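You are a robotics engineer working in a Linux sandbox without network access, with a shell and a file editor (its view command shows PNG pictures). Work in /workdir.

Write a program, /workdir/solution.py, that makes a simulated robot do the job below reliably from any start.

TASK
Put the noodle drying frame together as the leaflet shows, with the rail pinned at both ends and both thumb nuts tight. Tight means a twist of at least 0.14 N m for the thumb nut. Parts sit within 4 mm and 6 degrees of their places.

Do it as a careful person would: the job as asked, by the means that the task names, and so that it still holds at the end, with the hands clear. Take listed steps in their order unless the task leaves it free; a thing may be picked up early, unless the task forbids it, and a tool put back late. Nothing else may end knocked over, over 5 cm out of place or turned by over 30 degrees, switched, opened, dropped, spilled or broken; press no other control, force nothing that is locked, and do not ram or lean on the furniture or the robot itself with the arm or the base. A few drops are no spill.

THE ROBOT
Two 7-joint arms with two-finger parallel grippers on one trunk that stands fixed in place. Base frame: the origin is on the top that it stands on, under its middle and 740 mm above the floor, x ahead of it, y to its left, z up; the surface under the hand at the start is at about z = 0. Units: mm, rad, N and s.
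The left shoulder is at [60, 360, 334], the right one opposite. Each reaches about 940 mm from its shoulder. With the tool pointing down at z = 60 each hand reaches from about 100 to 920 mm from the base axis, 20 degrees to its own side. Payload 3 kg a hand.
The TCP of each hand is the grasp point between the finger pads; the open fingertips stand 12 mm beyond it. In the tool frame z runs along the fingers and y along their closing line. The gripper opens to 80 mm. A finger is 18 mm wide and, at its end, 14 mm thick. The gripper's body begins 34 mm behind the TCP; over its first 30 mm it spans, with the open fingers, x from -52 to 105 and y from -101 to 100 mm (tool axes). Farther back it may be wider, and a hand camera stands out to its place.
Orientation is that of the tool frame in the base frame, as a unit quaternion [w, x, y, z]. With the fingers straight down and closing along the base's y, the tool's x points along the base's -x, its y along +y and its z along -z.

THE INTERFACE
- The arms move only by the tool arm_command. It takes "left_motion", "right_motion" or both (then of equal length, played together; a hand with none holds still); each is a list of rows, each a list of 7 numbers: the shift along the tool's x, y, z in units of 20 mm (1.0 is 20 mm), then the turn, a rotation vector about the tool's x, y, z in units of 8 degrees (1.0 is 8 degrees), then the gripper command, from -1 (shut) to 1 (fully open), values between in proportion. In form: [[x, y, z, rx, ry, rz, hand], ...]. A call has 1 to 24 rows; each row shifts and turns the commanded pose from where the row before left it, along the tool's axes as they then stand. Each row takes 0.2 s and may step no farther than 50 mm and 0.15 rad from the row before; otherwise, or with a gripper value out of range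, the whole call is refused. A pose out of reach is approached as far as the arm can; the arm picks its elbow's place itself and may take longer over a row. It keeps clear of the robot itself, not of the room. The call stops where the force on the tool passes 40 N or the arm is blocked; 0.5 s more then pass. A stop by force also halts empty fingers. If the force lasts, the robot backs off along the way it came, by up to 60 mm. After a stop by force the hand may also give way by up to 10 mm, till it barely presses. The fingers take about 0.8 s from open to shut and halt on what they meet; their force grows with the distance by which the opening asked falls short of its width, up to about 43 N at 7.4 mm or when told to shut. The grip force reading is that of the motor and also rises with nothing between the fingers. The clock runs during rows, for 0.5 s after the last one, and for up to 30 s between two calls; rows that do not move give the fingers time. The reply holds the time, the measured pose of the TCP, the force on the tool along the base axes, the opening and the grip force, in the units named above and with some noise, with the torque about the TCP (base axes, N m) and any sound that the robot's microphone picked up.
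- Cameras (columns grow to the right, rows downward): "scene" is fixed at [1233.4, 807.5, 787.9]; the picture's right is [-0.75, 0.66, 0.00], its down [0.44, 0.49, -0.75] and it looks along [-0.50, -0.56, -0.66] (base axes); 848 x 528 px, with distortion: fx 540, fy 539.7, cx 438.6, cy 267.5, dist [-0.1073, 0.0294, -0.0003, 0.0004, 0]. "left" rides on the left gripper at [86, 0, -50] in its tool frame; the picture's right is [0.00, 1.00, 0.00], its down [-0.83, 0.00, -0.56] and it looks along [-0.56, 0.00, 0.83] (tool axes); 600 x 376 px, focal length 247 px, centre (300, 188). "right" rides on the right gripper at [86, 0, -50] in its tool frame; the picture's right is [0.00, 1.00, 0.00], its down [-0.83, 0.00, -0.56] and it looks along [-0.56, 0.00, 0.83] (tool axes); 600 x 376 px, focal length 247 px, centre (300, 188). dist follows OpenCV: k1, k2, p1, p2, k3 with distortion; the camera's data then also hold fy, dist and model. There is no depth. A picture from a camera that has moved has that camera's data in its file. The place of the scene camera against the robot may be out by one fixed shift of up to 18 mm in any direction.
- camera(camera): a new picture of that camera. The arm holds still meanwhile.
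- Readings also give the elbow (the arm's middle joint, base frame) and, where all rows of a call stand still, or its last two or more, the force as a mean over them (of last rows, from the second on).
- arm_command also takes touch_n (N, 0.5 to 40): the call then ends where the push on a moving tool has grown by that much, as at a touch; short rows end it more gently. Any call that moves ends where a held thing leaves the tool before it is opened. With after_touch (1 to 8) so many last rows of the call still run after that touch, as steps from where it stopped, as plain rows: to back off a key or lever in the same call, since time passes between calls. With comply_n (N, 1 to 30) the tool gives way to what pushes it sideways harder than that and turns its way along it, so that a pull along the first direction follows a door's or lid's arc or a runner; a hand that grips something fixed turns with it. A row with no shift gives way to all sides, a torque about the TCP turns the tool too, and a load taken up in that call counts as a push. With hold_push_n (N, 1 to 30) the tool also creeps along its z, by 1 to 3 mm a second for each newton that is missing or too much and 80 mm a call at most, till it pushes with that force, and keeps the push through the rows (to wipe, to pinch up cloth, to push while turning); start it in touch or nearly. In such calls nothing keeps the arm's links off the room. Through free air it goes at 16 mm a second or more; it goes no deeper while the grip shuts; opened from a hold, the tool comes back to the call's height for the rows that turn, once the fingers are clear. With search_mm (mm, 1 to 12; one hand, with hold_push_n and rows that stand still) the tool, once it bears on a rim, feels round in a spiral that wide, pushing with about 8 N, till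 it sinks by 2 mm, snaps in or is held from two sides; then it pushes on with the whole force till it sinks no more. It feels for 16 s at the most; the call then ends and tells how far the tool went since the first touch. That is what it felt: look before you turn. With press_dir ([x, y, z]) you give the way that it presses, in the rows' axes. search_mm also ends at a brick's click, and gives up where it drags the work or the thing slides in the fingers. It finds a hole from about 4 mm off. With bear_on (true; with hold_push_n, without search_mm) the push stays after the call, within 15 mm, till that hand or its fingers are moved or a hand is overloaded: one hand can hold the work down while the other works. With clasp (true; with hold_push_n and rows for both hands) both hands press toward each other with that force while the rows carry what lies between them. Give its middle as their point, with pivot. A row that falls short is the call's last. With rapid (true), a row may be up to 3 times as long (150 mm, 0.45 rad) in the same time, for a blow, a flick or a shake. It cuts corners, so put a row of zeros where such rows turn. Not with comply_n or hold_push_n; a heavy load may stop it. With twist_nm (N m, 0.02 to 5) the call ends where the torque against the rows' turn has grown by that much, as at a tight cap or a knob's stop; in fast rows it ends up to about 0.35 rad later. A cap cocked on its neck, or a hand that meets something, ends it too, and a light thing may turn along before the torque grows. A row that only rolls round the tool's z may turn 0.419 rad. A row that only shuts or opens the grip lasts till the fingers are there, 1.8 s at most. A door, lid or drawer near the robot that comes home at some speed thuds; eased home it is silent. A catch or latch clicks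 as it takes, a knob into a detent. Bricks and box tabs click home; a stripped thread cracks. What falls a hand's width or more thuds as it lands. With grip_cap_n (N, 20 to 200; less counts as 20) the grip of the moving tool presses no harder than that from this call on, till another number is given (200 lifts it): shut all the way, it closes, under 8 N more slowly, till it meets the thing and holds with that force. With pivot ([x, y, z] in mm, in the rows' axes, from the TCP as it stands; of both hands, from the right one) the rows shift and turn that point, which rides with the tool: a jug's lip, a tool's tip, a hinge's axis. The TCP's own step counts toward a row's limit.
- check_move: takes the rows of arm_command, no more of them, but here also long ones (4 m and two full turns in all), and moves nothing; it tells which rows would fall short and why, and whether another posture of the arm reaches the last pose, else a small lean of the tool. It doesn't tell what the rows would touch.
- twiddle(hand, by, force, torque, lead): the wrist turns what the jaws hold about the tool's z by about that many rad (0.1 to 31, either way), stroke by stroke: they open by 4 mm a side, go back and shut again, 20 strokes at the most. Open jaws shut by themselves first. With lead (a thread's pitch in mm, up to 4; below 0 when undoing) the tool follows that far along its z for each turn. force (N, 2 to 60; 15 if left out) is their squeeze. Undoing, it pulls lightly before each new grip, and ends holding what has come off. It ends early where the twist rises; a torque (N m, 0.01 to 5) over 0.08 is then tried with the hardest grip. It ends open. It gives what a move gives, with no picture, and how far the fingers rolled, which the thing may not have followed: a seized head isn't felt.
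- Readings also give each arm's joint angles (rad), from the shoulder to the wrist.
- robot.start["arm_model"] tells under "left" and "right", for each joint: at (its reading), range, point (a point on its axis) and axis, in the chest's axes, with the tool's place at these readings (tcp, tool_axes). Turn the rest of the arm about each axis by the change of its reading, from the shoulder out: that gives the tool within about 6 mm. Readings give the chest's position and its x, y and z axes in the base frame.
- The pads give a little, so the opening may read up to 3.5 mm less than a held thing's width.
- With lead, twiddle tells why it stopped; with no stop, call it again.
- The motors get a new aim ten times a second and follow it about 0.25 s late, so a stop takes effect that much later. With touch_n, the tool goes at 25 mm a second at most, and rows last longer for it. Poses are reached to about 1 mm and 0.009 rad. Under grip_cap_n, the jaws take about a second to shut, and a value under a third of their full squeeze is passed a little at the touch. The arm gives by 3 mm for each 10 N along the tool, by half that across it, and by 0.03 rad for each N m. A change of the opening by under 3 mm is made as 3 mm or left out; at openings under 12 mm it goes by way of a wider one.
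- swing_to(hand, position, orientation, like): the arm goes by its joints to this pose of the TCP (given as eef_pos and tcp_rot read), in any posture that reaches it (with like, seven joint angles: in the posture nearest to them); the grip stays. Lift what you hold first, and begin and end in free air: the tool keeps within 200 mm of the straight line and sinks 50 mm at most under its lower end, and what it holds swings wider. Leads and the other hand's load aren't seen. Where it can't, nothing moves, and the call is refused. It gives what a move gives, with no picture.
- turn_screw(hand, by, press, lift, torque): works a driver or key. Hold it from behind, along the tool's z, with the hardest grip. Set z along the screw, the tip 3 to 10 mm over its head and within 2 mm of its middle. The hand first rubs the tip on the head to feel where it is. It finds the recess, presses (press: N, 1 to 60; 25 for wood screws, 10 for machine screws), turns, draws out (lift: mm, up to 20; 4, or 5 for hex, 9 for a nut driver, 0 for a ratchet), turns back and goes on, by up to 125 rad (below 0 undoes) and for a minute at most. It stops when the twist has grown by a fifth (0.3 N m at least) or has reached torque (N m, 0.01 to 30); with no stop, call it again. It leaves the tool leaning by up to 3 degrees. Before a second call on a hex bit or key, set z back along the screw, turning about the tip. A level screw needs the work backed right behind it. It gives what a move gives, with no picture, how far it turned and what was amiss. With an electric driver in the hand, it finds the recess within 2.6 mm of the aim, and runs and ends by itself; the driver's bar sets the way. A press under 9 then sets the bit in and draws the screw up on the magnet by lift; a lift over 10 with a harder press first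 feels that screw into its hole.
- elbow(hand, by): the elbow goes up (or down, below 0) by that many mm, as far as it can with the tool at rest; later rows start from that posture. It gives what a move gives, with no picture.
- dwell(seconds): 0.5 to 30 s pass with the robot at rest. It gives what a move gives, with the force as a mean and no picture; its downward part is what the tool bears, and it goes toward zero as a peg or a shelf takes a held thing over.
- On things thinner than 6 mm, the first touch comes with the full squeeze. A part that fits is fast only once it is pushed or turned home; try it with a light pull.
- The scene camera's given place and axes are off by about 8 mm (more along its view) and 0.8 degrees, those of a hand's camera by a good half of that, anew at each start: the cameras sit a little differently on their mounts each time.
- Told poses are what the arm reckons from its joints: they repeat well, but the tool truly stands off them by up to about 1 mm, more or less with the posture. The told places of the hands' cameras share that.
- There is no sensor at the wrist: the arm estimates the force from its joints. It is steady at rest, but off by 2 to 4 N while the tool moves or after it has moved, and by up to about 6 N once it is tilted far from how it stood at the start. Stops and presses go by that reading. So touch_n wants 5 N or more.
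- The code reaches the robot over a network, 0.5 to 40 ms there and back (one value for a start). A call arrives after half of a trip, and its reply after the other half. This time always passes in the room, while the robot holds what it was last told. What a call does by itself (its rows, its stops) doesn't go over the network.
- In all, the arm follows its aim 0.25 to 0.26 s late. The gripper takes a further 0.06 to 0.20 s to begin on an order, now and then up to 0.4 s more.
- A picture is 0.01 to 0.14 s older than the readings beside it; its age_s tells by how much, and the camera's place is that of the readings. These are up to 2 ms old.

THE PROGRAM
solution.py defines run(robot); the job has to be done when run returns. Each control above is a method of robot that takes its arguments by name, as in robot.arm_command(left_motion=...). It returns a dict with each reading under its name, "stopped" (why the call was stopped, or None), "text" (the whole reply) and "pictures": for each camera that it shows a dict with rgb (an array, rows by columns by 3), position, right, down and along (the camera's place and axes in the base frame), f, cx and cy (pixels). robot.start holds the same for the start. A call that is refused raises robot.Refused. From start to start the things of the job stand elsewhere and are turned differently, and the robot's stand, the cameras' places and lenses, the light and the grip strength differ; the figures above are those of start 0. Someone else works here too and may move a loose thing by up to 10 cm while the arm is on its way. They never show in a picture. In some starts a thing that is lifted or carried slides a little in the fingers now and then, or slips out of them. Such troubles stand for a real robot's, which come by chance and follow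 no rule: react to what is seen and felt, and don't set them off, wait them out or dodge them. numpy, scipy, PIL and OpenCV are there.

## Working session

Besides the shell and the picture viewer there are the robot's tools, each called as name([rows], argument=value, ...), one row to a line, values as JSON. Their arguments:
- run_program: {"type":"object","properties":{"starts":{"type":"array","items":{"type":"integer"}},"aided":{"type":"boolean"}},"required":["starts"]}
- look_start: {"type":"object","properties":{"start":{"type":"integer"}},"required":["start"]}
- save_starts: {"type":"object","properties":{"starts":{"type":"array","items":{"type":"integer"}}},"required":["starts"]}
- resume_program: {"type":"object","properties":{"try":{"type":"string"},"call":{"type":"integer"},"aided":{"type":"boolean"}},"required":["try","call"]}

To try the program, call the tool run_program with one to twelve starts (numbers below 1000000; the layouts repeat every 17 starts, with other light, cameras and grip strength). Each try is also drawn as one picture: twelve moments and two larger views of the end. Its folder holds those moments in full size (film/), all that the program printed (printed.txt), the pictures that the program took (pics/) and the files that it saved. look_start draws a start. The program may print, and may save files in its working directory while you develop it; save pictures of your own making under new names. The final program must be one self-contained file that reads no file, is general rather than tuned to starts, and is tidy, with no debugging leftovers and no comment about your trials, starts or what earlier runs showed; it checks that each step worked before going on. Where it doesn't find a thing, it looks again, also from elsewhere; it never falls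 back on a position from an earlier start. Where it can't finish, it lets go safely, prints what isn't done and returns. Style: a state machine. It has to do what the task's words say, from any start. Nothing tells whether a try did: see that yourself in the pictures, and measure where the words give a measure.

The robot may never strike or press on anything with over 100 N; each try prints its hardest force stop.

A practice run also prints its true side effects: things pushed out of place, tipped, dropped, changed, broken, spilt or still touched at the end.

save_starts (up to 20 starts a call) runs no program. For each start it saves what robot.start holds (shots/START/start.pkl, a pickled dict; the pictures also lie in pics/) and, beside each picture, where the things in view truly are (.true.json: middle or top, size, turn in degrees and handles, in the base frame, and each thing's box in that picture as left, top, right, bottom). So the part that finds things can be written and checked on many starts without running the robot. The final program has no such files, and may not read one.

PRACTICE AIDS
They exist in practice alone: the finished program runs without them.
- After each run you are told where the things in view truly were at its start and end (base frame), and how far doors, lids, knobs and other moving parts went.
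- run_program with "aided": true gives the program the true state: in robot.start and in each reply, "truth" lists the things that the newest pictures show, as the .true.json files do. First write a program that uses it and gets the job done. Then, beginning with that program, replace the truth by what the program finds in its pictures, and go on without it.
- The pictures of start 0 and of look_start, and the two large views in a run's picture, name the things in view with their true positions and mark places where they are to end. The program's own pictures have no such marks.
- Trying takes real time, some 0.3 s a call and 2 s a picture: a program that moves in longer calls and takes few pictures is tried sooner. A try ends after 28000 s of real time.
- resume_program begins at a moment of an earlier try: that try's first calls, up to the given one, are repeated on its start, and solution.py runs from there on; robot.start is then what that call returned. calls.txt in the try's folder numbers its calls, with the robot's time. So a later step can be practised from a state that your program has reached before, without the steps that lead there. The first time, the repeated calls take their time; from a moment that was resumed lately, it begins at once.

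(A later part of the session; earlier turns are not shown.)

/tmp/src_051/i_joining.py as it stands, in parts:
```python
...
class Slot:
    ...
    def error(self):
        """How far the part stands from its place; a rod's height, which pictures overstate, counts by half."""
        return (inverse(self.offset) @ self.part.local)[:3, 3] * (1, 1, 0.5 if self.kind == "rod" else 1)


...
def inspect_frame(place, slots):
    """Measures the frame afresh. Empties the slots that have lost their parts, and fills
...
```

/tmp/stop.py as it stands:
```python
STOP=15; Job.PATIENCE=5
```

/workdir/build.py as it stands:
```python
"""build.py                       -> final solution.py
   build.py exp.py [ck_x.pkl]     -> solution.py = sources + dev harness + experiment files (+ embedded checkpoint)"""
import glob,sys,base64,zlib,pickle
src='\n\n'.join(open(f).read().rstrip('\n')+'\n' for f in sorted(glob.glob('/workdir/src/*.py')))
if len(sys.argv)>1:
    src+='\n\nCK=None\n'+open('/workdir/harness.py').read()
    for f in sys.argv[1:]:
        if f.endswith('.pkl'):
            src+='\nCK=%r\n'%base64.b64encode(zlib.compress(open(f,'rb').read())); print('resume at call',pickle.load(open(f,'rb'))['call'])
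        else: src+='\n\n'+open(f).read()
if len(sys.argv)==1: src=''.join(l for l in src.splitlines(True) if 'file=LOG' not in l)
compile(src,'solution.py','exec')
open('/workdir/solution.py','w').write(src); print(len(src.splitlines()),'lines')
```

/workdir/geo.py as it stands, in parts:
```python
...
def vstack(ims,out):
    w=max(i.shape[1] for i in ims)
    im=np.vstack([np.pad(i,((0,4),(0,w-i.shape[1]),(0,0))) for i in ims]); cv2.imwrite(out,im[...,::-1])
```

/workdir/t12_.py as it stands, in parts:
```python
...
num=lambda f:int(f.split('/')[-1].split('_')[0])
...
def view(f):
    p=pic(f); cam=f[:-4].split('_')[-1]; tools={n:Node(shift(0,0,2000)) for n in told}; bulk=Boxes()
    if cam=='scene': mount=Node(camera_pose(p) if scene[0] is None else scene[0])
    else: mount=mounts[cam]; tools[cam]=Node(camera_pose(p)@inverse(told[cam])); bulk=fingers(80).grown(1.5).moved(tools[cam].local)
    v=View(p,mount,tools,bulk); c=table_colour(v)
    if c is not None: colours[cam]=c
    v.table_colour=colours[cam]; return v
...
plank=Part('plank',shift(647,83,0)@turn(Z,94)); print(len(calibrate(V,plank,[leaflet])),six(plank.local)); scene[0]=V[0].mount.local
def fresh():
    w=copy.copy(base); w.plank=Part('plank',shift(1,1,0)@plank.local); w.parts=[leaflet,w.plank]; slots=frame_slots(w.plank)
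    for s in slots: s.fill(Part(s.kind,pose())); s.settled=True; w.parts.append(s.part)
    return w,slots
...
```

```bash
cd /workdir && sed -n 380,448p src/i_joining.py; tail -75 runs/051_start1032/calls.txt | tr '\n' ';'; ls runs/051_start1032/pics | tail -30
```

```text
                    unit(np.cross(line[:3, 0], sight)), (15, 40, 65), 250)
        print('  across',(inverse(line)[:3,:3]@unit(sight)).round(2),(inverse(line)[:3,:3]@unit(points.mean(0)-(watcher.pose@watcher.mount.local)[:3,3])).round(2),file=LOG)
        return place.picture(watcher.name)

    def window(face):
        """Where the middle of a window stands across the rail's place."""
        middles = [carry(inverse(slot.seat() @ way) @ p.world(), WINDOW * Z)
                   for p in place.built() if p.kind == "upright"]
        return min(middles, key=lambda middle: abs(middle[0] - face))[1:]

    def rail_at(tool, x=None):
        """The point of the rail's axis that is so far along its place, else its tip."""
        rail = inverse(slot.seat() @ way) @ tool @ part.local
        return carry(rail, (RAIL_END if x is None else x - rail[0, 3]) * X)

    def look(face=None):
        views = place.close_views() + [place.picture("scene")] + ([view_across(face)] if face else [])
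        check_grip(place, hand, views)
        measure_frame(place, views, hand, {part: RAIL_IN_HAND})
        print('  look tip',rail_at(hand.pose),'lag',(rail_at(hand.pose)-rail_at(hand.aim))[1:],'w1',rail_at(hand.pose,-POST_X)[1:],'win',window(rail_at(hand.pose)[0]),'inhand',six(part.local),'plank',six(place.plank.local),file=LOG)

    def move_tip(*tip):
        """Once the rail is well through the first window, it is steered about that."""
        bearing = np.r_[-POST_X, np.clip(rail_at(hand.pose, -POST_X)[1:] / 2, -1, 1)]
        rail = shift(tip) @ aligned(X, tip - bearing if tip[0] > 0 else X) @ shift(-RAIL_END, 0, 0)
        return hand.glide(slot.seat() @ way @ rail @ inverse(part.local), step=8, rest=1)

    def slides_to(*tip):
        """Moves the tip on; tells whether it got there, or took the frame along."""
        stopped = move_tip(*tip)
        look()
        return not stopped and rail_at(hand.pose)[0] > tip[0] - 4

    def lined_up(face, nudge, from_two_sides):
        """Brings the tip up to a window till it arrives in front of it; tells where it is to be aimed."""
        aim = window(face) + nudge
        for _ in range(4):
            move_tip(face - 20, *aim)
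            move_tip(face - 6, *aim)
            look(face if from_two_sides else None)
            miss = rail_at(hand.pose)[1:] - window(face) - nudge
            aim = rail_at(hand.aim)[1:] - miss
            if length(miss) < 0.9:
                break
        return aim

    def passes(face, end):
        for attempt, nudge in enumerate(NUDGES):
            aim = lined_up(face, 1.5 * np.array(nudge), attempt > 0)
            if slides_to(face + 11, *aim) and slides_to(end, *aim):
                if attempt and face < 0:
                    watch_from_far_end()
                return True
        return False

    watch_from_far_end()
    try:
        look()
        if not (passes(-POST_X - 8, -100) and all(slides_to(x, 0, 0) or slides_to(x + 5, 0, 0) for x in (-50, 0, 50))
                and passes(POST_X - 8, RAIL_END - RAIL_SHORT)):
            raise Trouble("the rail does not go through the windows")
    except Trouble:
        move_tip(-POST_X - 45, 0, 0)
        raise
    slot.fill(part, way @ shift(-RAIL_SHORT, 0, 0) @ way)
    slot.settled = False
    let_go(hand, 14)


614 1189.1 s camera;615 1191.7 s dwell;616 1194.0 s arm_command;617 1195.4 s swing_to;618 1196.8 s swing_to;619 1198.0 s swing_to;620 1199.3 s swing_to;621 1199.3 s camera;622 1200.7 s swing_to;623 1202.1 s swing_to;624 1202.1 s camera;625 1202.1 s camera;626 1206.4 s dwell;627 1207.3 s arm_command;628 1208.7 s swing_to;629 1210.0 s swing_to;630 1210.1 s camera;631 1211.4 s swing_to;632 1212.7 s swing_to;633 1212.7 s camera;634 1212.7 s camera;635 1216.9 s dwell;636 1217.8 s arm_command;637 1219.3 s swing_to;638 1220.7 s swing_to;639 1220.7 s camera;640 1221.9 s swing_to;641 1223.1 s swing_to;642 1223.1 s camera;643 1223.2 s camera;644 1227.1 s dwell;645 1228.1 s arm_command;646 1229.3 s swing_to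;647 1230.6 s swing_to;648 1230.6 s camera;649 1232.0 s swing_to;650 1233.3 s swing_to;651 1233.3 s camera;652 1233.3 s camera;653 1237.7 s swing_to;654 1239.1 s swing_to;655 1239.1 s camera;656 1239.2 s camera;657 1241.3 s arm_command;658 1244.1 s arm_command;659 1245.2 s arm_command;660 1247.3 s arm_command;661 1248.4 s arm_command;662 1250.0 s arm_command;663 1251.5 s arm_command;664 1251.5 s camera;665 1251.5 s camera;666 1253.2 s swing_to;667 1253.2 s camera;668 1253.3 s camera;669 1255.0 s arm_command;670 1257.8 s arm_command;671 1258.9 s arm_command;672 1261.0 s arm_command;673 1262.2 s arm_command;674 1263.7 s arm_command;675 1265.2 s arm_command;676 1265.2 s camera;677 1265.3 s camera;678 1267.4 s swing_to;679 1268.9 s swing_to;680 1268.9 s camera;681 1270.2 s swing_to;682 1271.5 s swing_to;683 1271.5 s camera;684 1271.5 s camera;685 1275.5 s dwell;686 1276.8 s swing_to;687 1278.2 s swing_to;688 1279.6 s swing_to;676_scene.json
676_scene.png
681_left.json
681_left.png
684_left.json
684_left.png
685_scene.json
685_scene.png
688_left.json
688_left.png
689_scene.json
689_scene.png
697_left.json
697_left.png
698_scene.json
698_scene.png
700_left.json
700_left.png
701_scene.json
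701_scene.png
709_left.json
709_left.png
710_scene.json
710_scene.png
713_left.json
713_left.png
716_left.json
716_left.png
717_scene.json
717_scene.png
```

```bash
cd /workdir; cat rp.py | head -80; sed -n 285,345p src/i_joining.py; cat t14_.py; cat t12_.py
```

```text
"""Replays the rail's looks of earlier runs with another estimator."""
from dev import *
import re,io,dev
from multiprocessing import Pool
dev.LOG=open('/dev/null','w'); dev.six=lambda T:0; dev.shares=lambda r:0
def episodes(d):
    out=[];cur=None;names=[]
    for l in open(d+'/log.txt'):
        if l.startswith('STATE'):
            if cur and cur['looks']: out.append(cur)
            cur=dict(first=None,looks=[]) if 'join' in l else None; names=[]
        elif cur is not None:
            m=re.match(r'\s+= (v\w+)',l)
            if m:
                if cur['first'] is None: cur['first']=m[1]
                else: names.append(m[1])
            elif 'look tip' in l: cur['looks'].append(names); names=[]
    if cur and cur['looks']: out.append(cur)
    return out
def replay(d,look,verbose=False):
    rows=[]
    for e in episodes(d)[:1]:
        mounts={}; v0=kept(f"{d}/{e['first']}.pkl",mounts); s=v0.extra['state']; P=stateparts(s)
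        for p,(_,_,_,ex) in zip(P,s['parts']): vars(p).update(ex)
        rail=next(p for p in P if p.kind=='rail'); plank=next(p for p in P if p.kind=='plank')
        place=SimpleNamespace(parts=P,plank=plank); hand=SimpleNamespace(load=rail,mount=mounts[rail.parent],name=rail.parent)
        ups=[p for p in P if p.kind=='upright']
        for names in e['looks']:
            views=[kept(f'{d}/{n}.pkl',mounts) for n in names]
            for v in views: v.tools={k:Node(n.local) for k,n in views[-1].tools.items()}
            views[-1].mount=Node(s['scene'])
            own=next(v for v in views if v.mount is hand.mount); hand.pose=own.tools[hand.name].local
            try: r=look(place,hand,views)
            except Trouble as t: rows.append(None); continue
            R=hand.pose@rail.local; way=pose() if R[:3,0]@plank.local[:3,0]>0 else turn(Z,180)
            F=inverse(plank.local@shift(0,0,98)@way); R=F@R
            W=sorted((carry(F@u.world(),WINDOW*Z) for u in ups),key=lambda w:w[0])
            at=lambda x: carry(R,(x-R[0,3])*X)
            tip=carry(R,RAIL_END*X); w=W[int(tip[0]>50)]
            rows.append(np.r_[tip[0],(tip-w)[1:],(at(-116)-W[0])[1:],carry(rail.local,RAIL_END*X)[1],r.share(rail),r.share(*ups,plank),length(rail.local[:3,3]),hand.pose[:3,3]@F[0,:3],plank.local[:3,3]@F[0,:3]])
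            if verbose: print(names[0],rows[-1].round(2),plank.local[:3,3].round(1))
    return rows
def old(place,hand,views):
    check_grip(place,hand,views); r=measure_frame(place,views,hand,{hand.load:PIVOTING}); hand.load.anchor=hand.load.local; return r
exec(open('/workdir/rp_new.py').read())
def job(a): return replay(a[0],globals()[a[1]])
if __name__=='__main__':
    ds=[d for g in sys.argv[2:] for d in sorted(glob.glob('/workdir/runs/'+g)) if episodes(d)]
    if len(ds)==1: replay(ds[0],globals()[sys.argv[1]],True); sys.exit()
    with Pool(2) as p: res=p.map(job,[(d,sys.argv[1]) for d in ds],1)
    A,B,C,S,OK,BAD=[],[],[],[],[],[]
    for d,rows in zip(ds,res):
        lost=sum(r is None for r in rows); R=np.array([r for r in rows if r is not None])
        a=R[(R[:,0]>-117)&(R[:,0]<-60)][:,3:5]; b=R[R[:,0]>-60][:,3:5]; c=R[-1:][R[-1:,0]>114][:,1:3]
        for p,q in zip(R,R[1:]):
            if min(abs(p[0]+130),abs(p[0]-102))<6.5 and q[9]-p[9]>13:
                (BAD if q[10]-p[10]>2.5 or (p[0]>0 and q is not R[-1] and not np.allclose(q,R[-1])) else OK).append((os.path.basename(d)[9:],1+(p[0]>0),*p[1:3].round(1).tolist()))
        A+=list(a);B+=list(b);C+=list(c);S+=list(R[:,6:8])
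        print(os.path.basename(d)[:3],os.path.basename(d)[9:].ljust(3),'n%2d'%len(R),'lost',lost,'w1 early',np.abs(a).max(0).round(1) if len(a) else '-','late',np.abs(b).max(0).round(1) if len(b) else '-','w2',c.round(1),'hand y',R[:,5].min().round(1),R[:,5].max().round(1),'len',R[:,8].min().round(1),R[:,8].max().round(1),'share',R[:,6:8].mean(0).round(2))
    for n,x in (('early',A),('late',B),('w2',C)): print(n,'rms',np.sqrt(np.mean(np.square(x),0)).round(2),'mean',np.mean(x,0).round(2),'max',np.abs(x).max(0).round(1))
    print('share',np.mean(S,0).round(3))
    print('share ok',len(OK),'rms',np.sqrt(np.mean(np.square([o[2:] for o in OK]),0)).round(2),'over2.2',[o for o in OK if max(map(abs,o[2:]))>2.2])
    print('share bad',' '.join('%s/%d:%.1f,%.1f'%b for b in BAD))


def leave_in(place, hand, slot, part, height=0.0):
    """Lets go of a part that is in its slot, so high over the seat, and checks that it sits there."""
    if slot.kind == "pin":
        slot.host.fill(slot.host.part)
    slot.fill(part, shift(0, 0, height))
    slot.settled = slot.kind != "nut"
    let_go(hand, 5 if slot.kind == "rod" else 10)
    hand.open()
    views = place.close_views() + [place.picture("scene")]
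    result = measure_frame(place, views, hand, {part: np.add(PLAY[part.kind], (0, 0, 2, 0, 0, 0))})
    print('seated',part.kind,six(inverse(slot.offset)@part.local),'host',six(slot.host.part.local),file=LOG)
    if result.under(0.5, part) or length(slot.error() - height * Z) > 4.5:
        raise Trouble(f"the {part.kind} does not sit in its place")


def reach_for(place, slot):
    """Takes a hand to over a part that is in the frame, from where it can take it to its goal."""
    part, plans = slot.part, []
    for plan in pick_options(place, part, HANDLING[slot.kind].seated):
        end = slot.goal() @ plan.grip
        route = [part.world() @ plan.grip, end, end @ shift(0, 0, -RETREAT)]
        plan.cost += best_route(plan.hand.arm, [route], plan.width + 5, place.obstacles([part]), plan.joints)[0]
        plans += [plan] if np.isfinite(plan.cost) else []
    if not plans:
        raise NoRoom(f"no hand can get at the {slot.kind} in the frame")
    plan = min(plans, key=lambda plan: plan.cost)
    approach(place, plan)
    if measure_frame(place, [place.picture(plan.hand.name), place.picture("scene")], plan.hand).under(0.5, part):
        raise Trouble(f"the {slot.kind} is not where it was")
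    print('REACH',slot.kind,plan.hand.name,round(plan.cost,2),slot.error(),six(plan.grip),file=LOG)
    return plan


def set_right(place, slot):
    """Takes hold of a part that is in the frame and moves it to its place. A rod is lifted for that,
    or it would drag the arms round; an arm is turned through its play, which squares its upright."""
    plan, part = reach_for(place, slot), slot.part
    print('  yaws before',[(t[0][-3:],t[1][1],t[2]['yaw']) for t in truths(place.robot,'plank','upright','arm','nut')],file=LOG)
    take_hold(place, plan)
    grip, way = inverse(part.world()) @ plan.hand.aim, []
    if slot.kind == "rod":
        way = [shift(0, 0, ENTRIES["rod"].depth) @ T for T in (part.world(), slot.goal())]
    elif slot.kind == "arm":
        way = [slot.goal() @ turn(Z, angle) for angle in (ARM_PLAY, ARM_PLAY, -ARM_PLAY, -ARM_PLAY)]
        slot.host.fill(slot.host.part)
    plan.hand.glide(*[T @ grip for T in way + [slot.goal()]], step=4, touch_n=20, rest=1)
    leave_in(place, plan.hand, slot, part)
    print('  yaws after',[(t[0][-3:],t[1][1],t[2]['yaw']) for t in truths(place.robot,'plank','upright','arm','nut')],file=LOG)


def tighten(place, slot):
    """Turns a nut that is on its stud down till the twist has risen to what is asked again and again:
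    twice where the fingers stop at once, four times where they first slide on the nut."""
    plan, nut, stops = reach_for(place, slot), slot.part, 0
    hand = plan.hand
    descend(place, plan)
    for _ in range(12):
        reply = hand.call("twiddle", hand=hand.name, by=4 * np.pi, lead=PITCH, torque=TIGHT)
        hand.aim, hand.opening = hand.pose, hand.gap
from off import *
import dev
for d in sorted(glob.glob('runs/046_*'))[:8]+['runs/048_start171']:
  for ck in ('ck_15.pkl','ck_14.pkl'):
    if not os.path.exists(d+'/'+ck): continue
    w=offline(d+'/'+ck); out=[]
    w.unseen=Boxes.joined([slab(50),Boxes.spanning((both(210),both(160),(0,236))).moved(w.plank.local)])
    for h in w.hands.values(): h.open=lambda:None
    def travel(hand,joints,target):
        hand.joints,hand.pose,hand.parked=joints,target,False
        if abs(target[1,3])<700: out.append((hand.name,carry(inverse(w.plank.local),(target@hand.mount.local)[:3,3]).round().tolist(),round(float(hand.arm.strain(joints[None])[0]),1)))
    w.travel=travel; w.picture=lambda c:None
    look_at_frame(w); print(d[5:],ck,out,flush=True); break
w=offline('runs/048_start171/ck_00.pkl'); w.travel=travel; w.picture=lambda c:None
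for h in w.hands.values(): h.open=lambda:None
print(len(look_at_frame(w)))
from off import *
from PIL import Image
import dev; dev.six=six; dev.shares=shares
run='runs/050_start1014'
base=offline('runs/048_start165/ck_00.pkl'); told={n:h.told_mount for n,h in base.hands.items()}
files=sorted(glob.glob(run+'/pics/*.png'),key=lambda f:int(f.split('/')[-1].split('_')[0]))
num=lambda f:int(f.split('/')[-1].split('_')[0])
def pic(f):
    p=json.load(open(f[:-3]+'json')); p['rgb']=np.array(Image.open(f).convert('RGB')); return p
mounts={n:Node(told[n],n) for n in told}; colours={}; scene=[None]
def view(f):
    p=pic(f); cam=f[:-4].split('_')[-1]; tools={n:Node(shift(0,0,2000)) for n in told}; bulk=Boxes()
    if cam=='scene': mount=Node(camera_pose(p) if scene[0] is None else scene[0])
    else: mount=mounts[cam]; tools[cam]=Node(camera_pose(p)@inverse(told[cam])); bulk=fingers(80).grown(1.5).moved(tools[cam].local)
    v=View(p,mount,tools,bulk); c=table_colour(v)
    if c is not None: colours[cam]=c
    v.table_colour=colours[cam]; return v
first=[f for f in files if num(f)>0][:11]; print([f.split('/')[-1] for f in first])
V=[view(f) for f in first]; leaflet=find_leaflet(V[:5])
plank=Part('plank',shift(647,83,0)@turn(Z,94)); print(len(calibrate(V,plank,[leaflet])),six(plank.local)); scene[0]=V[0].mount.local
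def fresh():
    w=copy.copy(base); w.plank=Part('plank',shift(1,1,0)@plank.local); w.parts=[leaflet,w.plank]; slots=frame_slots(w.plank)
    for s in slots: s.fill(Part(s.kind,pose())); s.settled=True; w.parts.append(s.part)
    return w,slots
def check(*nums):
    w,slots=fresh(); vs=[view(f) for f in files if num(f) in nums]
    globals()['look_at_frame']=lambda place: vs; dev.look_at_frame=lambda place: vs
    inspect_frame(w,slots); print(nums,'rail',slots[2].error(),'empty',[s.kind for s in slots if not s.part],flush=True)
if __name__=='__main__':
    check(688,692,693); check(2129,2134,2135)
```

View /workdir/runs/051_start1032/film.png

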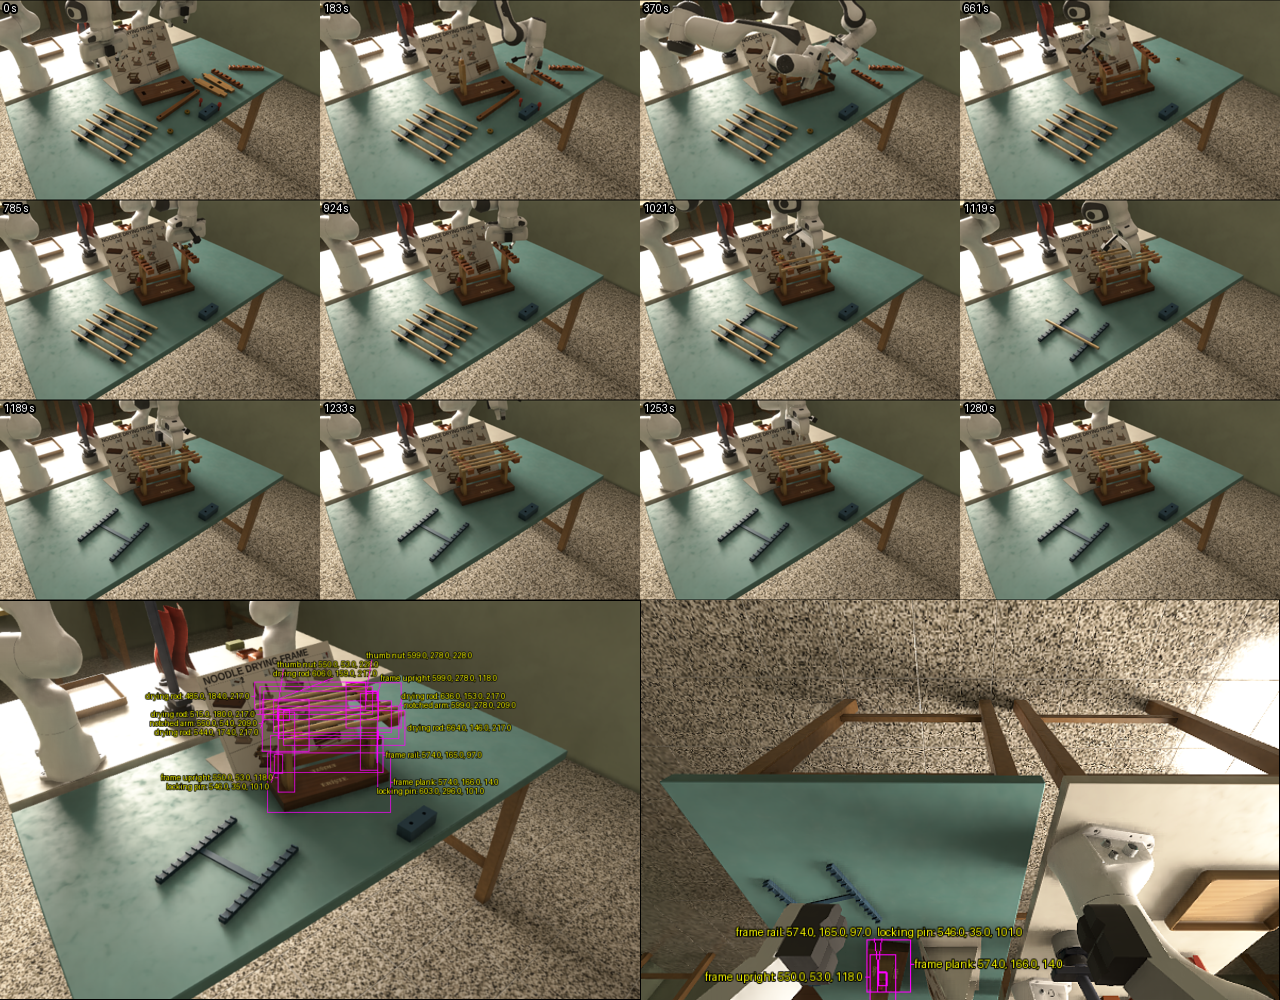

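```bash
cd /workdir && ls runs/051_start1032/pics | grep png | sort -n | tail -32 | tr '\n' ' '; grep -c camera runs/051_start1032/calls.txt; sed -n 590,614p runs/051_start1032/calls.txt | tr '\n' ';'; cat off.py | head -50; grep -n "def search" -A45 src/c_fitting.py src/d_finding.py | head -90
```

```text
618_right.png 619_scene.png 623_right.png 628_right.png 629_scene.png 637_left.png 638_scene.png 646_left.png 647_scene.png 654_left.png 657_left.png 658_scene.png 663_left.png 666_left.png 667_scene.png 672_left.png 675_left.png 676_scene.png 681_left.png 684_left.png 685_scene.png 688_left.png 689_scene.png 697_left.png 698_scene.png 700_left.png 701_scene.png 709_left.png 710_scene.png 713_left.png 716_left.png 717_scene.png 206
590 1148.3 s camera;591 1150.2 s swing_to;592 1152.0 s swing_to;593 1153.8 s swing_to;594 1155.6 s swing_to;595 1155.6 s camera;596 1155.6 s camera;597 1167.6 s swing_to;598 1169.7 s swing_to;599 1171.0 s swing_to;600 1172.2 s swing_to;601 1173.5 s swing_to;602 1174.8 s swing_to;603 1176.0 s swing_to;604 1176.0 s camera;605 1176.0 s camera;606 1178.9 s arm_command;607 1181.7 s arm_command;608 1182.8 s arm_command;609 1184.9 s arm_command;610 1186.0 s arm_command;611 1187.6 s arm_command;612 1189.1 s arm_command;613 1189.1 s camera;614 1189.1 s camera;from dev import *
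import time
_cwd=os.getcwd(); os.chdir('/tmp'); CK=None; exec(open('/workdir/harness.py').read()); os.chdir(_cwd); LOG=sys.stdout
class Fake: pass
def offline(f):
    ck=pickle.load(open(f,'rb')); r=Fake(); r.start=ck['start']; w=Workplace(r); w.read(ck['last']); load_state(w,ck['state']); return w
def why(hand,route,opening,obst):
    route=np.array(route); g=hand.arm.hand_bulk(opening).moved(route).gaps(obst,8)
    c,q=hand.arm.postures(route[None],obst,None,30); c2,q2=hand.arm.postures(route[None],Boxes(),None,30)
    return 'gaps',g.min(1).round(1),'box',g.argmin(1),'cost',c.round(2),'free',c2.round(2)
src/c_fitting.py:118:def search(views, part, others, spans):
src/c_fitting.py-119-    """Tries the part, with all that rides on it, all over the spans (three lengths, three
src/c_fitting.py-120-    angles, either way) and leaves it where its edges lie best on those of the views."""
src/c_fitting.py-121-    group = [part] + [other for other in others if other.rides_on(part)]
src/c_fitting.py-122-    squares = (carry(part.local, part.shape.edges[:, :3]) - pivot_of(part)) ** 2
src/c_fitting.py-123-    scale = np.r_[1, 1, 1, np.radians(np.sqrt((squares.sum(1, keepdims=True) - squares).max(0)))]
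src/c_fitting.py-124-    spans = np.array(spans) * scale
src/c_fitting.py-125-    step = 2.0
src/c_fitting.py-126-    while np.prod(2 * np.floor(spans / step + 0.3) + 1) > 2500:
src/c_fitting.py-127-        step *= 1.2
src/c_fitting.py-128-    while True:
src/c_fitting.py-129-        grid = np.array(list(itertools.product(*[np.arange(-n, n + 1) for n in np.floor(spans / step + 0.3)])))
src/c_fitting.py-130-        grid = grid * step / scale
src/c_fitting.py-131-        turns, pivot = Rotation.from_rotvec(grid[:, 3:], degrees=True).as_matrix(), pivot_of(part)
src/c_fitting.py-132-        score = -1e-6 * (grid ** 2).sum(1)
src/c_fitting.py-133-        for view in views:
src/c_fitting.py-134-            to_parent, edges = part.local @ inverse(part.world(view.tools)), []
src/c_fitting.py-135-            for member in group:
src/c_fitting.py-136-                e = view.visible_edges(member, [part, *others])
src/c_fitting.py-137-                points = carry(to_parent @ member.world(view.tools), e.points)
src/c_fitting.py-138-                edges.append(np.c_[points, e.normals, e.weights][e.convex])
src/c_fitting.py-139-            edges = np.vstack(edges)
src/c_fitting.py-140-            if len(edges) < 4:
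src/c_fitting.py-141-                continue
src/c_fitting.py-142-            every, camera = len(edges) // 130 + 1, to_parent @ view.camera
src/c_fitting.py-143-            points, (nx, ny, weights) = edges[::every, :3], edges[::every, 3:].T
src/c_fitting.py-144-            pixels = view.project((points - pivot) @ turns.transpose(0, 2, 1) + pivot + grid[:, None, :3], camera)
src/c_fitting.py-145-            distance = length(points.mean(0) - camera[:3, 3])
src/c_fitting.py-146-            field = sample(view.edge_field(0.55 * step * view.focal[0] / distance), pixels)
src/c_fitting.py-147-            score += (field * np.c_[nx * nx - ny * ny, 2 * nx * ny]).sum(2) @ weights * every
src/c_fitting.py-148-        best = score.argmax()
src/c_fitting.py-149-        part.local = about(pivot, pose(turns[best], grid[best, :3])) @ part.local
src/c_fitting.py-150-        if step <= 2.0:
src/c_fitting.py-151-            return
src/c_fitting.py-152-        spans, step = np.minimum(spans, 1.2 * step), max(step / 2.4, 2.0)
src/c_fitting.py-153-
src/c_fitting.py-154-
src/c_fitting.py:155:def search_in(axes, views, part, others, spans):
src/c_fitting.py-156-    """The same for a loose part, with the spans given in other axes than the room's."""
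src/c_fitting.py-157-    part.attach(Node(axes), inverse(axes) @ part.local)
src/c_fitting.py-158-    search(views, part, others, spans)
src/c_fitting.py-159-    part.attach(None, part.world())
src/c_fitting.py-160-
src/c_fitting.py-161-
src/c_fitting.py-162-def twist_rows(node, pivot, tools, points, gradients):
src/c_fitting.py-163-    """How residuals change with a node's shift and turn in its parent's axes."""
src/c_fitting.py-164-    parent = node.world(tools) @ inverse(node.local)
src/c_fitting.py-165-    g = gradients @ parent[:3, :3]
src/c_fitting.py-166-    return np.hstack([g, np.cross(carry(inverse(parent), points) - pivot, g)])
src/c_fitting.py-167-
src/c_fitting.py-168-
src/c_fitting.py-169-class Agreement:
src/c_fitting.py-170-    """How much of the parts' edges a fit has met in the pictures."""
src/c_fitting.py-171-
src/c_fitting.py-172-    def __init__(self, matches):
src/c_fitting.py-173-        self.matches = matches
src/c_fitting.py-174-
src/c_fitting.py-175-    def expected(self, *parts):
src/c_fitting.py-176-        return sum(m.weights.sum() for m in self.matches if m.part in parts)
src/c_fitting.py-177-
src/c_fitting.py-178-    def amount(self, *parts):
src/c_fitting.py-179-        return sum(m.weights[np.abs(m.errors) < 1.0].sum() for m in self.matches if m.part in parts)
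src/c_fitting.py-180-
src/c_fitting.py-181-    def share(self, *parts):
src/c_fitting.py-182-        return self.amount(*parts) / max(self.expected(*parts), 1e-6)
src/c_fitting.py-183-
src/c_fitting.py-184-    def under(self, share, *parts):
src/c_fitting.py-185-        """Whether the parts should show well and less than this share of them does."""
src/c_fitting.py-186-        return self.expected(*parts) > 12 and self.share(*parts) < share
src/c_fitting.py-187-
src/c_fitting.py-188-
src/c_fitting.py-189-def fit(views, parts, free, others=(), reaches=(4, 2.5, 1.5), given=None):
src/c_fitting.py-190-    """Moves the free nodes till the parts' edges lie on those in the views.
src/c_fitting.py-191-
src/c_fitting.py-192-    free gives for each node how far it may be off: three lengths and three angles,
src/c_fitting.py-193-    in its parent's axes. Edges are matched anew within each of the reaches (pixels),
src/c_fitting.py-194-    unless matches are given."""
src/c_fitting.py-195-    nodes = list(free)
src/c_fitting.py-196-    slot = {node: slice(6 * k, 6 * k + 6) for k, node in enumerate(nodes)}
src/c_fitting.py-197-    first = {node: node.local if node.anchor is None else node.anchor for node in nodes}
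src/c_fitting.py-198-    pivot = {node: pivot_of(node) for node in nodes}
src/c_fitting.py-199-    stiffness = np.concatenate([np.r_[s[:3], np.radians(s[3:])] for s in free.values()]) ** -2.0
src/c_fitting.py-200-    screens = list(parts) + [o for o in others if o not in parts]
```

```bash
cd /workdir && sed -e "s#runs/050_start1014#runs/051_start1032#" -e "s#shift(647,83,0)@turn(Z,94)#shift(573,166,0)@turn(Z,78)#" -e "s#shift(1,1,0)@plank.local#shift(1,0,0)@plank.local#" t12_.py | sed '/^def check/,$d' > t16_.py && cat >> t16_.py <<'E'
def check(*groups):
    w,slots=fresh()
    for nums in groups:
        vs=[view(f) for f in files if num(f) in nums]
        globals()['look_at_frame']=lambda place: vs; dev.look_at_frame=lambda place: vs
        import io,contextlib
        with contextlib.redirect_stdout(io.StringIO()): inspect_frame(w,slots)
        print(nums,[s.error().round(1).tolist() if s.part else None for s in slots if s.kind in('rod','rail')],six(w.plank.local),flush=True)
    return w,slots,vs
if __name__=='__main__':
    check((623,628,629),(654,657,658),(663,666,667),(672,675,676),(681,684,685),(713,716,717))
E
time python3 t16_.py 2>&1 | grep -v "inspect\|skew"; python3 - <<'E'
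import cv2,numpy as np
d='/workdir/runs/051_start1032/pics/'
a=[cv2.imread(d+f) for f in ('713_left.png','716_left.png','623_right.png','628_right.png')]
cv2.imwrite('/workdir/v/a.png',np.vstack([np.hstack(a[:2]),np.hstack(a[2:])]))
E
```

```text
['012_scene.png', '016_left.png', '020_left.png', '027_right.png', '031_right.png', '035_right.png', '039_right.png', '042_right.png', '051_left.png', '054_left.png', '058_left.png']
10 [573.55 165.56  -0.    -0.03  -0.03  77.84]
(623, 628, 629) [[-0.5, -0.0, -0.0], [-0.8, -0.4, 0.1], [-0.1, -0.2, -0.6], [-1.6, 0.3, -0.5], [0.9, -0.1, 0.3], [0.1, 0.2, 0.2], [1.9, 0.8, 0.1]] [573.88 165.25   0.01   0.    -0.01  77.59]
(654, 657, 658) [[-0.5, 0.1, -0.1], [-0.7, -0.2, 0.4], [0.0, -1.2, -0.7], [0.1, -0.8, -0.6], [1.2, -0.4, 0.7], [0.1, 0.2, 0.1], [2.4, 0.8, 0.0]] [575.35 165.1    0.18   0.01  -0.    77.57]
(663, 666, 667) [[-0.2, 0.2, -0.1], [-0.5, -0.3, 0.3], [-0.2, -1.2, -0.7], [0.4, -0.8, -0.6], [0.8, -0.5, 0.9], [-0.2, 0.2, 0.0], [2.6, 0.8, -0.0]] [575.49 165.05   0.18   0.01  -0.01  77.56]
(672, 675, 676) [[-0.3, 0.2, -0.1], [-0.4, -0.3, 0.3], [-0.2, -1.2, -0.7], [0.3, -0.8, -0.6], [0.8, -0.5, 0.9], [-0.3, 0.2, 0.0], [2.3, 0.8, -0.0]] [575.37 165.22   0.21   0.01  -0.01  77.56]
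(681, 684, 685) [[0.2, 0.2, -0.1], [-0.5, -0.3, 0.4], [0.1, -1.2, -0.7], [0.3, -0.9, -0.6], [0.4, -0.5, 0.9], [-0.4, 0.2, 0.0], [2.1, 0.8, -0.0]] [575.38 165.12   0.18   0.01  -0.01  77.55]
(713, 716, 717) [[0.1, 0.3, -0.1], [-0.5, -0.3, 0.3], [0.1, -1.2, -0.7], [0.5, -0.8, -0.6], [0.3, -0.5, 1.0], [0.8, -0.3, 0.0], [-0.5, -0.1, -0.1]] [575.53 165.09   0.17   0.01  -0.    77.59]
real	0m20.708s
user	0m22.160s
sys	0m0.555s
```

```bash
cd /workdir && cat go.sh; cat xj.py; cat harness.py | head -120; grep -n "def attach" -A8 src/*.py; grep -n "def obstacles" -A25 src/g_cell.py; grep -n '"rod": *handling' -A4 src/h_picking.py; sed -n 200,262p src/c_fitting.py
```

```text
#!/bin/bash
# go.sh STOP [ck.pkl] [PATIENCE]
cd /workdir; echo "STOP=$1; Job.PATIENCE=${3:-2}" > /tmp/stop.py; python3 build.py xj.py /tmp/stop.py ${2#-}
def judge(robot):
    things={}
    for c in ('left','right','scene'):
        for t in robot.camera(camera=c).get('truth') or []: things[(t['name'],tuple(t['centre']))]=t
    things=list(things.values()); pl=[t for t in things if 'plank' in t['name']]
    if not pl: return
    P=inverse(shift(*pl[0]['centre'][:2],0)@turn(Z,pl[0]['yaw']))
    places={'upright':[(s*116,0,118.5) for s in (-1,1)],'rail':[(0,0,97.5)],'pin':[(s*134,0,101.5) for s in (-1,1)],'arm':[(s*116,0,209) for s in (-1,1)],'nut':[(s*116,0,228) for s in (-1,1)],'rod':[(0,y,216.8) for y in NOTCHES]}
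    out=[]
    for k,ps in places.items():
        c=np.array([carry(P,t['centre']) for t in things if t['name'].endswith(k)]).reshape(-1,3)
        out.append(k+' '+' '.join('%.1f'%np.linalg.norm(c-p,axis=1).min() if len(c) else '-' for p in ps))
    ang={k:[round((t['yaw']-pl[0]['yaw']+90)%180-90) for t in things if t['name'].endswith(k)] for k in ('upright','rail','arm','rod')}
    log('JUDGE',' | '.join(out),'t',robot.last['time'],'yaw',*ang.values())
def run(robot):
    robot=Spy(robot)
    try:
        if CK:
            w,ck=resumed(robot); job=Job.__new__(Job); job.place=w; job.slots=slots_of(w); job.slot=job.plan=None; job.troubles=0; job.fetched=[]; job.inspected=False; job.robot=robot; state=job.choose
        else: job=Job(robot); state=job.survey
        old=Job.choose; seen=[None]
        def choose(self):
            n=sum(s.part is not None for s in self.slots)
            if n!=seen[0]:
                if seen[0] is not None or not CK: checkpoint(self.place,'%02d'%n)
                seen[0]=n
            if n>=STOP and n<15 and all(s.settled for s in self.slots if s.part): return None
            return old(self)
        Job.choose=choose
        if CK: state=job.choose
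        job.run(state)
        judge(robot)
    finally: flush()
import pickle,time as _time
np.set_printoptions(precision=2,suppress=True,linewidth=200)
LOG=open('log.txt','w',buffering=1)
def log(*a): print(*a,file=LOG)
class Spy:
    def __init__(s,robot): s._r=robot; s.start=robot.start; s.Refused=robot.Refused; s.n=0; s.truth={}; s.time=0; s.last=robot.start; s.note(robot.start)
    def note(s,r):
        if r.get('truth'): s.lasttruth=r['truth']
    def __getattr__(s,k):
        f=getattr(s._r,k)
        def g(**a):
            try: r=f(**a)
            except s.Refused as e:
                log('REFUSED',k,e,np.round(a.get('position',0)),np.round(a.get('like',0),2),s.last.get(a.get('hand','left')+'_joint angles')); raise
            s.n+=1; s.note(r)
            if k=='camera':
                log(f'#{s.n} camera',a['camera']); s.pic=r['pictures'][a['camera']]
            else:
                before,s.last=s.last,r
                h=a.get('hand') or ('left' if 'left_motion' in a else 'right')
                ex={x:(np.round(y,2).tolist() if isinstance(y,(list,float)) else y) for x,y in a.items() if x not in('hand','position','orientation','like','left_motion','right_motion')}
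                if k=='arm_command': ex['rows']=len(a[h+'_motion'])
                if k=='swing_to':
                    ex['dq']=round(float(np.abs(np.array(a['like'])-r[h+'_joint angles']).max()),3)
                    if ex['dq']>0.06: log('  SWING from',before[h+'_joint angles'],'like',np.round(a['like'],2),'to',np.round(a['position']),'got',r[h+'_joint angles'])
                log(f"#{s.n} t={r['time']:.1f} {k[:5]} {h[0]} {r[h+'_eef_pos']} F{r[h+'_ft_force']} gap {r[h+'_finger_gap']}",ex,('STOP '+r['stopped'].split('): ')[-1][:34]) if r['stopped'] else '')
                extra=[l for l in r['text'].split('\n') if l and not l.startswith(('left_','right_','time','chest','truth','stopped','left joints allow','right joints allow','stops so far'))]
                if extra: log('    ',' | '.join(extra)[:400])
            return r
        return g
def keep(view,name,**more):
    d=dict(rgb=view.rgb,focal=view.focal,centre=view.centre,dist=view.distortion,mount=view.mount.local,owner=view.mount.parent,tools={k:n.local for k,n in view.tools.items()},bulk=(view.bulk.poses,view.bulk.halves,view.bulk.radii),**more)
    pickle.dump(d,open(name+'.pkl','wb'))
import base64,zlib
_N=[0]
_oldpic=Workplace.picture
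def _pic(self,camera):
    v=_oldpic(self,camera); _N[0]+=1; v.name=f'v{_N[0]:03d}{camera[0]}'; log('   =',v.name); VIEWS.append((v,self)); return v
VIEWS=[]
Workplace.picture=_pic
def dump_state(w):
    idx={id(p):k for k,p in enumerate(w.parts)}
    return dict(parts=[(p.kind,p.local.copy(),idx.get(id(p.parent),p.parent if isinstance(p.parent,str) else None),{k:v for k,v in vars(p).items() if k not in('kind','local','parent','shape')}) for p in w.parts],
        hands={n:dict(mount=h.mount.local,told=h.told_mount,aim=h.aim,opening=h.opening,parked=h.parked,held=h.held_width,load=idx.get(id(h.load))) for n,h in w.hands.items()},scene=w.scene_camera,colours=w.table_colours,bare=None if w.bare_table is None else np.packbits(w.bare_table),top=w.table_top)
def flush():
    for v,w in VIEWS: keep(v,v.name,state=dump_state(w))
    VIEWS.clear()
_oldcall=Hand.call
def _call(self,control,**a):
    flush(); return _oldcall(self,control,**a)
Hand.call=_call
def checkpoint(w,name,**more):
    r=w.robot; st={k:v for k,v in r.start.items() if k not in('pictures','truth','text')}
    st['pictures']={c:{k:v for k,v in p.items() if k!='rgb'} for c,p in r.start['pictures'].items()}
    pickle.dump(dict(state=dump_state(w),start=st,call=r.n,last={k:v for k,v in r.last.items() if k not in('pictures','truth','text')},**more),open(f'ck_{name}.pkl','wb')); log('CHECKPOINT',name,'call',r.n,'cpu',round(_time.process_time(),1))
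def load_state(w,s):
    w.parts=[Part(k,T) for k,T,_,_ in s['parts']]
    for p,(_,_,par,ex) in zip(w.parts,s['parts']): p.parent=w.parts[par] if isinstance(par,int) else par; vars(p).update(ex)
    for p in w.parts:
        if p.parent is not None and p.anchor is None: p.anchor=p.local if isinstance(p.parent,str) else shift(np.sign(p.local[0,3])*POST_X,0,PLANK_TOP)
    w.plank=next((p for p in w.parts if p.kind=='plank'),None)
    for n,d in s['hands'].items():
        h=w.hands[n]; h.mount.local,h.told_mount,h.aim,h.opening,h.parked=d['mount'],d['told'],d['aim'],d['opening'],d['parked']; h.held_width=d.get('held',0); h.load=None if d['load'] is None else w.parts[d['load']]
    w.scene_camera=s['scene']; w.table_colours=s['colours']; w.unseen=Boxes()
    G=ground(REACH,4)
    if 'top' in s: w.bare_table=np.unpackbits(s['bare'])[:G[...,0].size].reshape(G.shape[:2])>0; w.table_top=s['top']
    else:
        O=ground(((150,980),(-800,900)),4); b=np.unpackbits(s['bare'])[:O[...,0].size].reshape(O.shape[:2]); w.table_top=np.percentile(O[b>0][:,:2],(.7,99.3),axis=0).T
        w.bare_table=cv2.medianBlur(sample(b,(G[...,:2]-(150,-800))/4),3)>0
def resumed(robot):
    ck=pickle.loads(zlib.decompress(base64.b64decode(CK))); robot.start=ck['start']; robot.n=ck['call']; robot.last=ck['last']
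    w=Workplace(robot); w.read(ck['last']); load_state(w,ck['state']); _N[0]=ck['call']; return w,ck
def slots_of(w):
    slots=frame_slots(w.plank)
    for s in slots:
        if s.host.part is not None:
            c=[p for p in w.parts if p.kind==s.kind and isinstance(p.parent,Part) and length(p.world()[:3,3]-s.seat()[:3,3])<(30 if s.kind=='rail' else 14)]
            if c and s.kind=='rail' and c[0].local[0,0]<0 and not any(p.parent is c[0] for p in w.parts): c[0].attach(c[0].parent,c[0].local@turn(Z,180))
            s.part=c[0] if c else None; s.settled=bool(c) and length(s.error())<4
    return slots
def truths(robot,*names): return [(t['name'],t['centre'],{k:v for k,v in t.items() if k not in('name','centre','box','size')}) for t in getattr(robot,'lasttruth',[]) if any(n in t['name'] for n in names)]
def six(T): return np.r_[T[:3,3],np.degrees(spin_of(T))].round(2)
_oldread=Workplace.read
TRACK=[]
def _read(self,reply):
    _oldread(self,reply); TRACK.append((getattr(self.robot,'n',0),{n:(h.joints,h.gap) for n,h in self.hands.items()}))
    if 'leant' in reply.get('text','') or reply.get('stopped'):
        for n,h in self.hands.items():
            g=h.arm.link_bulk(h.joints).gaps(self.obstacles(),60)
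            if g.min()<30: log('   near',n,h.joints.tolist(),g.round(0))
Workplace.read=_read
def shares(result):
    parts=list(dict.fromkeys(m.part for m in result.matches)); out={}
    for p in parts:
        if result.expected(p)>3: out.setdefault(p.kind,[]).append('%.2f/%d'%(result.share(p),result.expected(p)))
    return ' '.join(k+' '+','.join(v) for k,v in out.items())
_oldmeasure=measure_frame
def measure_frame(*a,**k):
    r=_oldmeasure(*a,**k); log('  fit',shares(r)); return r
src/b_shapes.py:251:    def attach(self, parent, local):
src/b_shapes.py-252-        self.parent, self.local, self.anchor = parent, local, local if parent else None
src/b_shapes.py-253-
src/b_shapes.py-254-    def chain(self, tools):
src/b_shapes.py-255-        parent = tools[self.parent] if isinstance(self.parent, str) else self.parent
src/b_shapes.py-256-        return [self] + (parent.chain(tools) if parent else [])
src/b_shapes.py-257-
src/b_shapes.py-258-    def rides_on(self, other):
src/b_shapes.py-259-        return isinstance(self.parent, Node) and (self.parent is other or self.parent.rides_on(other))
79:    def obstacles(self, ignoring=()):
80-        """Everything that stands still: the table, the back of the robot and what is not held.
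81-        A rod that lies in its notches counts as being in their middle, and may be brushed."""
82-        standing = [p.shape.hull.moved(p.parent.world() @ p.anchor).grown(-1.5) if p.kind == "rod" and p.parent
83-                    else p.shape.hull.moved(p.world())
84-                    for p in self.parts if p not in ignoring and not isinstance(p.parent, str)]
85-        return Boxes.joined([TABLE, BEHIND, self.unseen, self.felt] + standing)
86-
87:    def obstacles_for(self, hand):
88-        other = self.other(hand)
89-        return Boxes.joined([self.obstacles(), other.bulk().grown(8), other.arm.base])
90-
91-    def travel(self, hand, joints, target):
92-        """Takes an arm through free air to a posture; what it holds is kept over the table."""
93-        hand.parked = False
94-        over = self.table_top + (70, -70) if hand.load else None
95-        for _ in range(8):
96-            path = hand.arm.path(hand.joints, joints, hand.hand_bulk(), self.obstacles_for(hand), over)
97-            if path is None:
98-                break
99-            if hand.follow(path, target):
100-                return
101-        raise NoRoom(f"no clear way for the {hand.name} arm")
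102-
103-    def go_to_best(self, hand, targets, costs, margin=20):
104-        """Takes the tool to the cheapest of the poses that leave it this much room, and opens empty fingers."""
105-        targets, obstacles = np.array(targets), self.obstacles_for(hand)
106-        room = hand.arm.hand_bulk(OPEN, hand.load_bulk()).moved(targets).gaps(obstacles, margin + 15).min(1)
107-        costs = np.where(room >= margin, np.array(costs) + (margin + 15 - room) / 30, np.inf)
108-        order = [k for k in np.argsort(costs) if np.isfinite(costs[k])]
109-        for first in range(0, len(order), 48):
110-            batch = order[first:first + 48]
111-            strain, joints = hand.arm.postures(targets[batch, None], obstacles, hand.joints, 8)
112-            best = np.argmin(strain + costs[batch])
57:    "rod": handling(centre=(0, 0, 0), axis=X, bite=4.5, slack=(12, 5), symmetry=END_FOR_END,
58-                    grips=grips((0, 30, 60), (0, -15, 15, -30)), moving=grips((0, 70, 130, -130), TILTS),
59-                    seated=grips((0, 40), (0, -15)), rests=RESTS["rod"][1:2]),
60-}
61-
    screens = list(parts) + [o for o in others if o not in parts]
    for reach in reaches:
        matches = given or [view.match(part, screens, reach) for view in views for part in parts]
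        for scale in (reach / 2, reach / 3, reach / 4):
            H, b = np.diag(stiffness), np.zeros(len(stiffness))
            for node in nodes:
                moved = node.local @ inverse(first[node])
                b[slot[node]] = np.r_[carry(moved, pivot[node]) - pivot[node], spin_of(moved)]
            b *= stiffness
            for m in matches:
                if not m.hit.any():
                    continue
                view, camera = m.view, m.view.camera
                points = carry(m.part.world(view.tools), m.points)
                local = carry(inverse(camera), points)
                errors = ((view.project(points, camera) - m.targets) * m.normals).sum(1)
                g = m.normals * view.focal / local[:, 2:]
                g = np.c_[g, -(g * local[:, :2]).sum(1) / local[:, 2]] @ camera[:3, :3].T
                J = np.zeros((len(points), len(b)))
                for sign, owner in ((1, m.part), (-1, view.mount)):
                    for node in owner.chain(view.tools):
                        if node in slot:
                            J[:, slot[node]] += sign * twist_rows(node, pivot[node], view.tools, points, g)
                w = m.trust / (1 + (errors / scale) ** 2) / 0.8 ** 2
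                H += J.T @ (J * w[:, None])
                b += J.T @ (w * errors)
            step = -np.linalg.solve(H, b)
            for node in nodes:
                s = step[slot[node]]
                node.local = about(pivot[node], pose(spin(s[3:]), s[:3])) @ node.local
    return Agreement(matches)
```

```bash
cd /workdir && cp solution.py solution_12tries.bak && ./go.sh 15 - 8
```

```text
2968 lines
```

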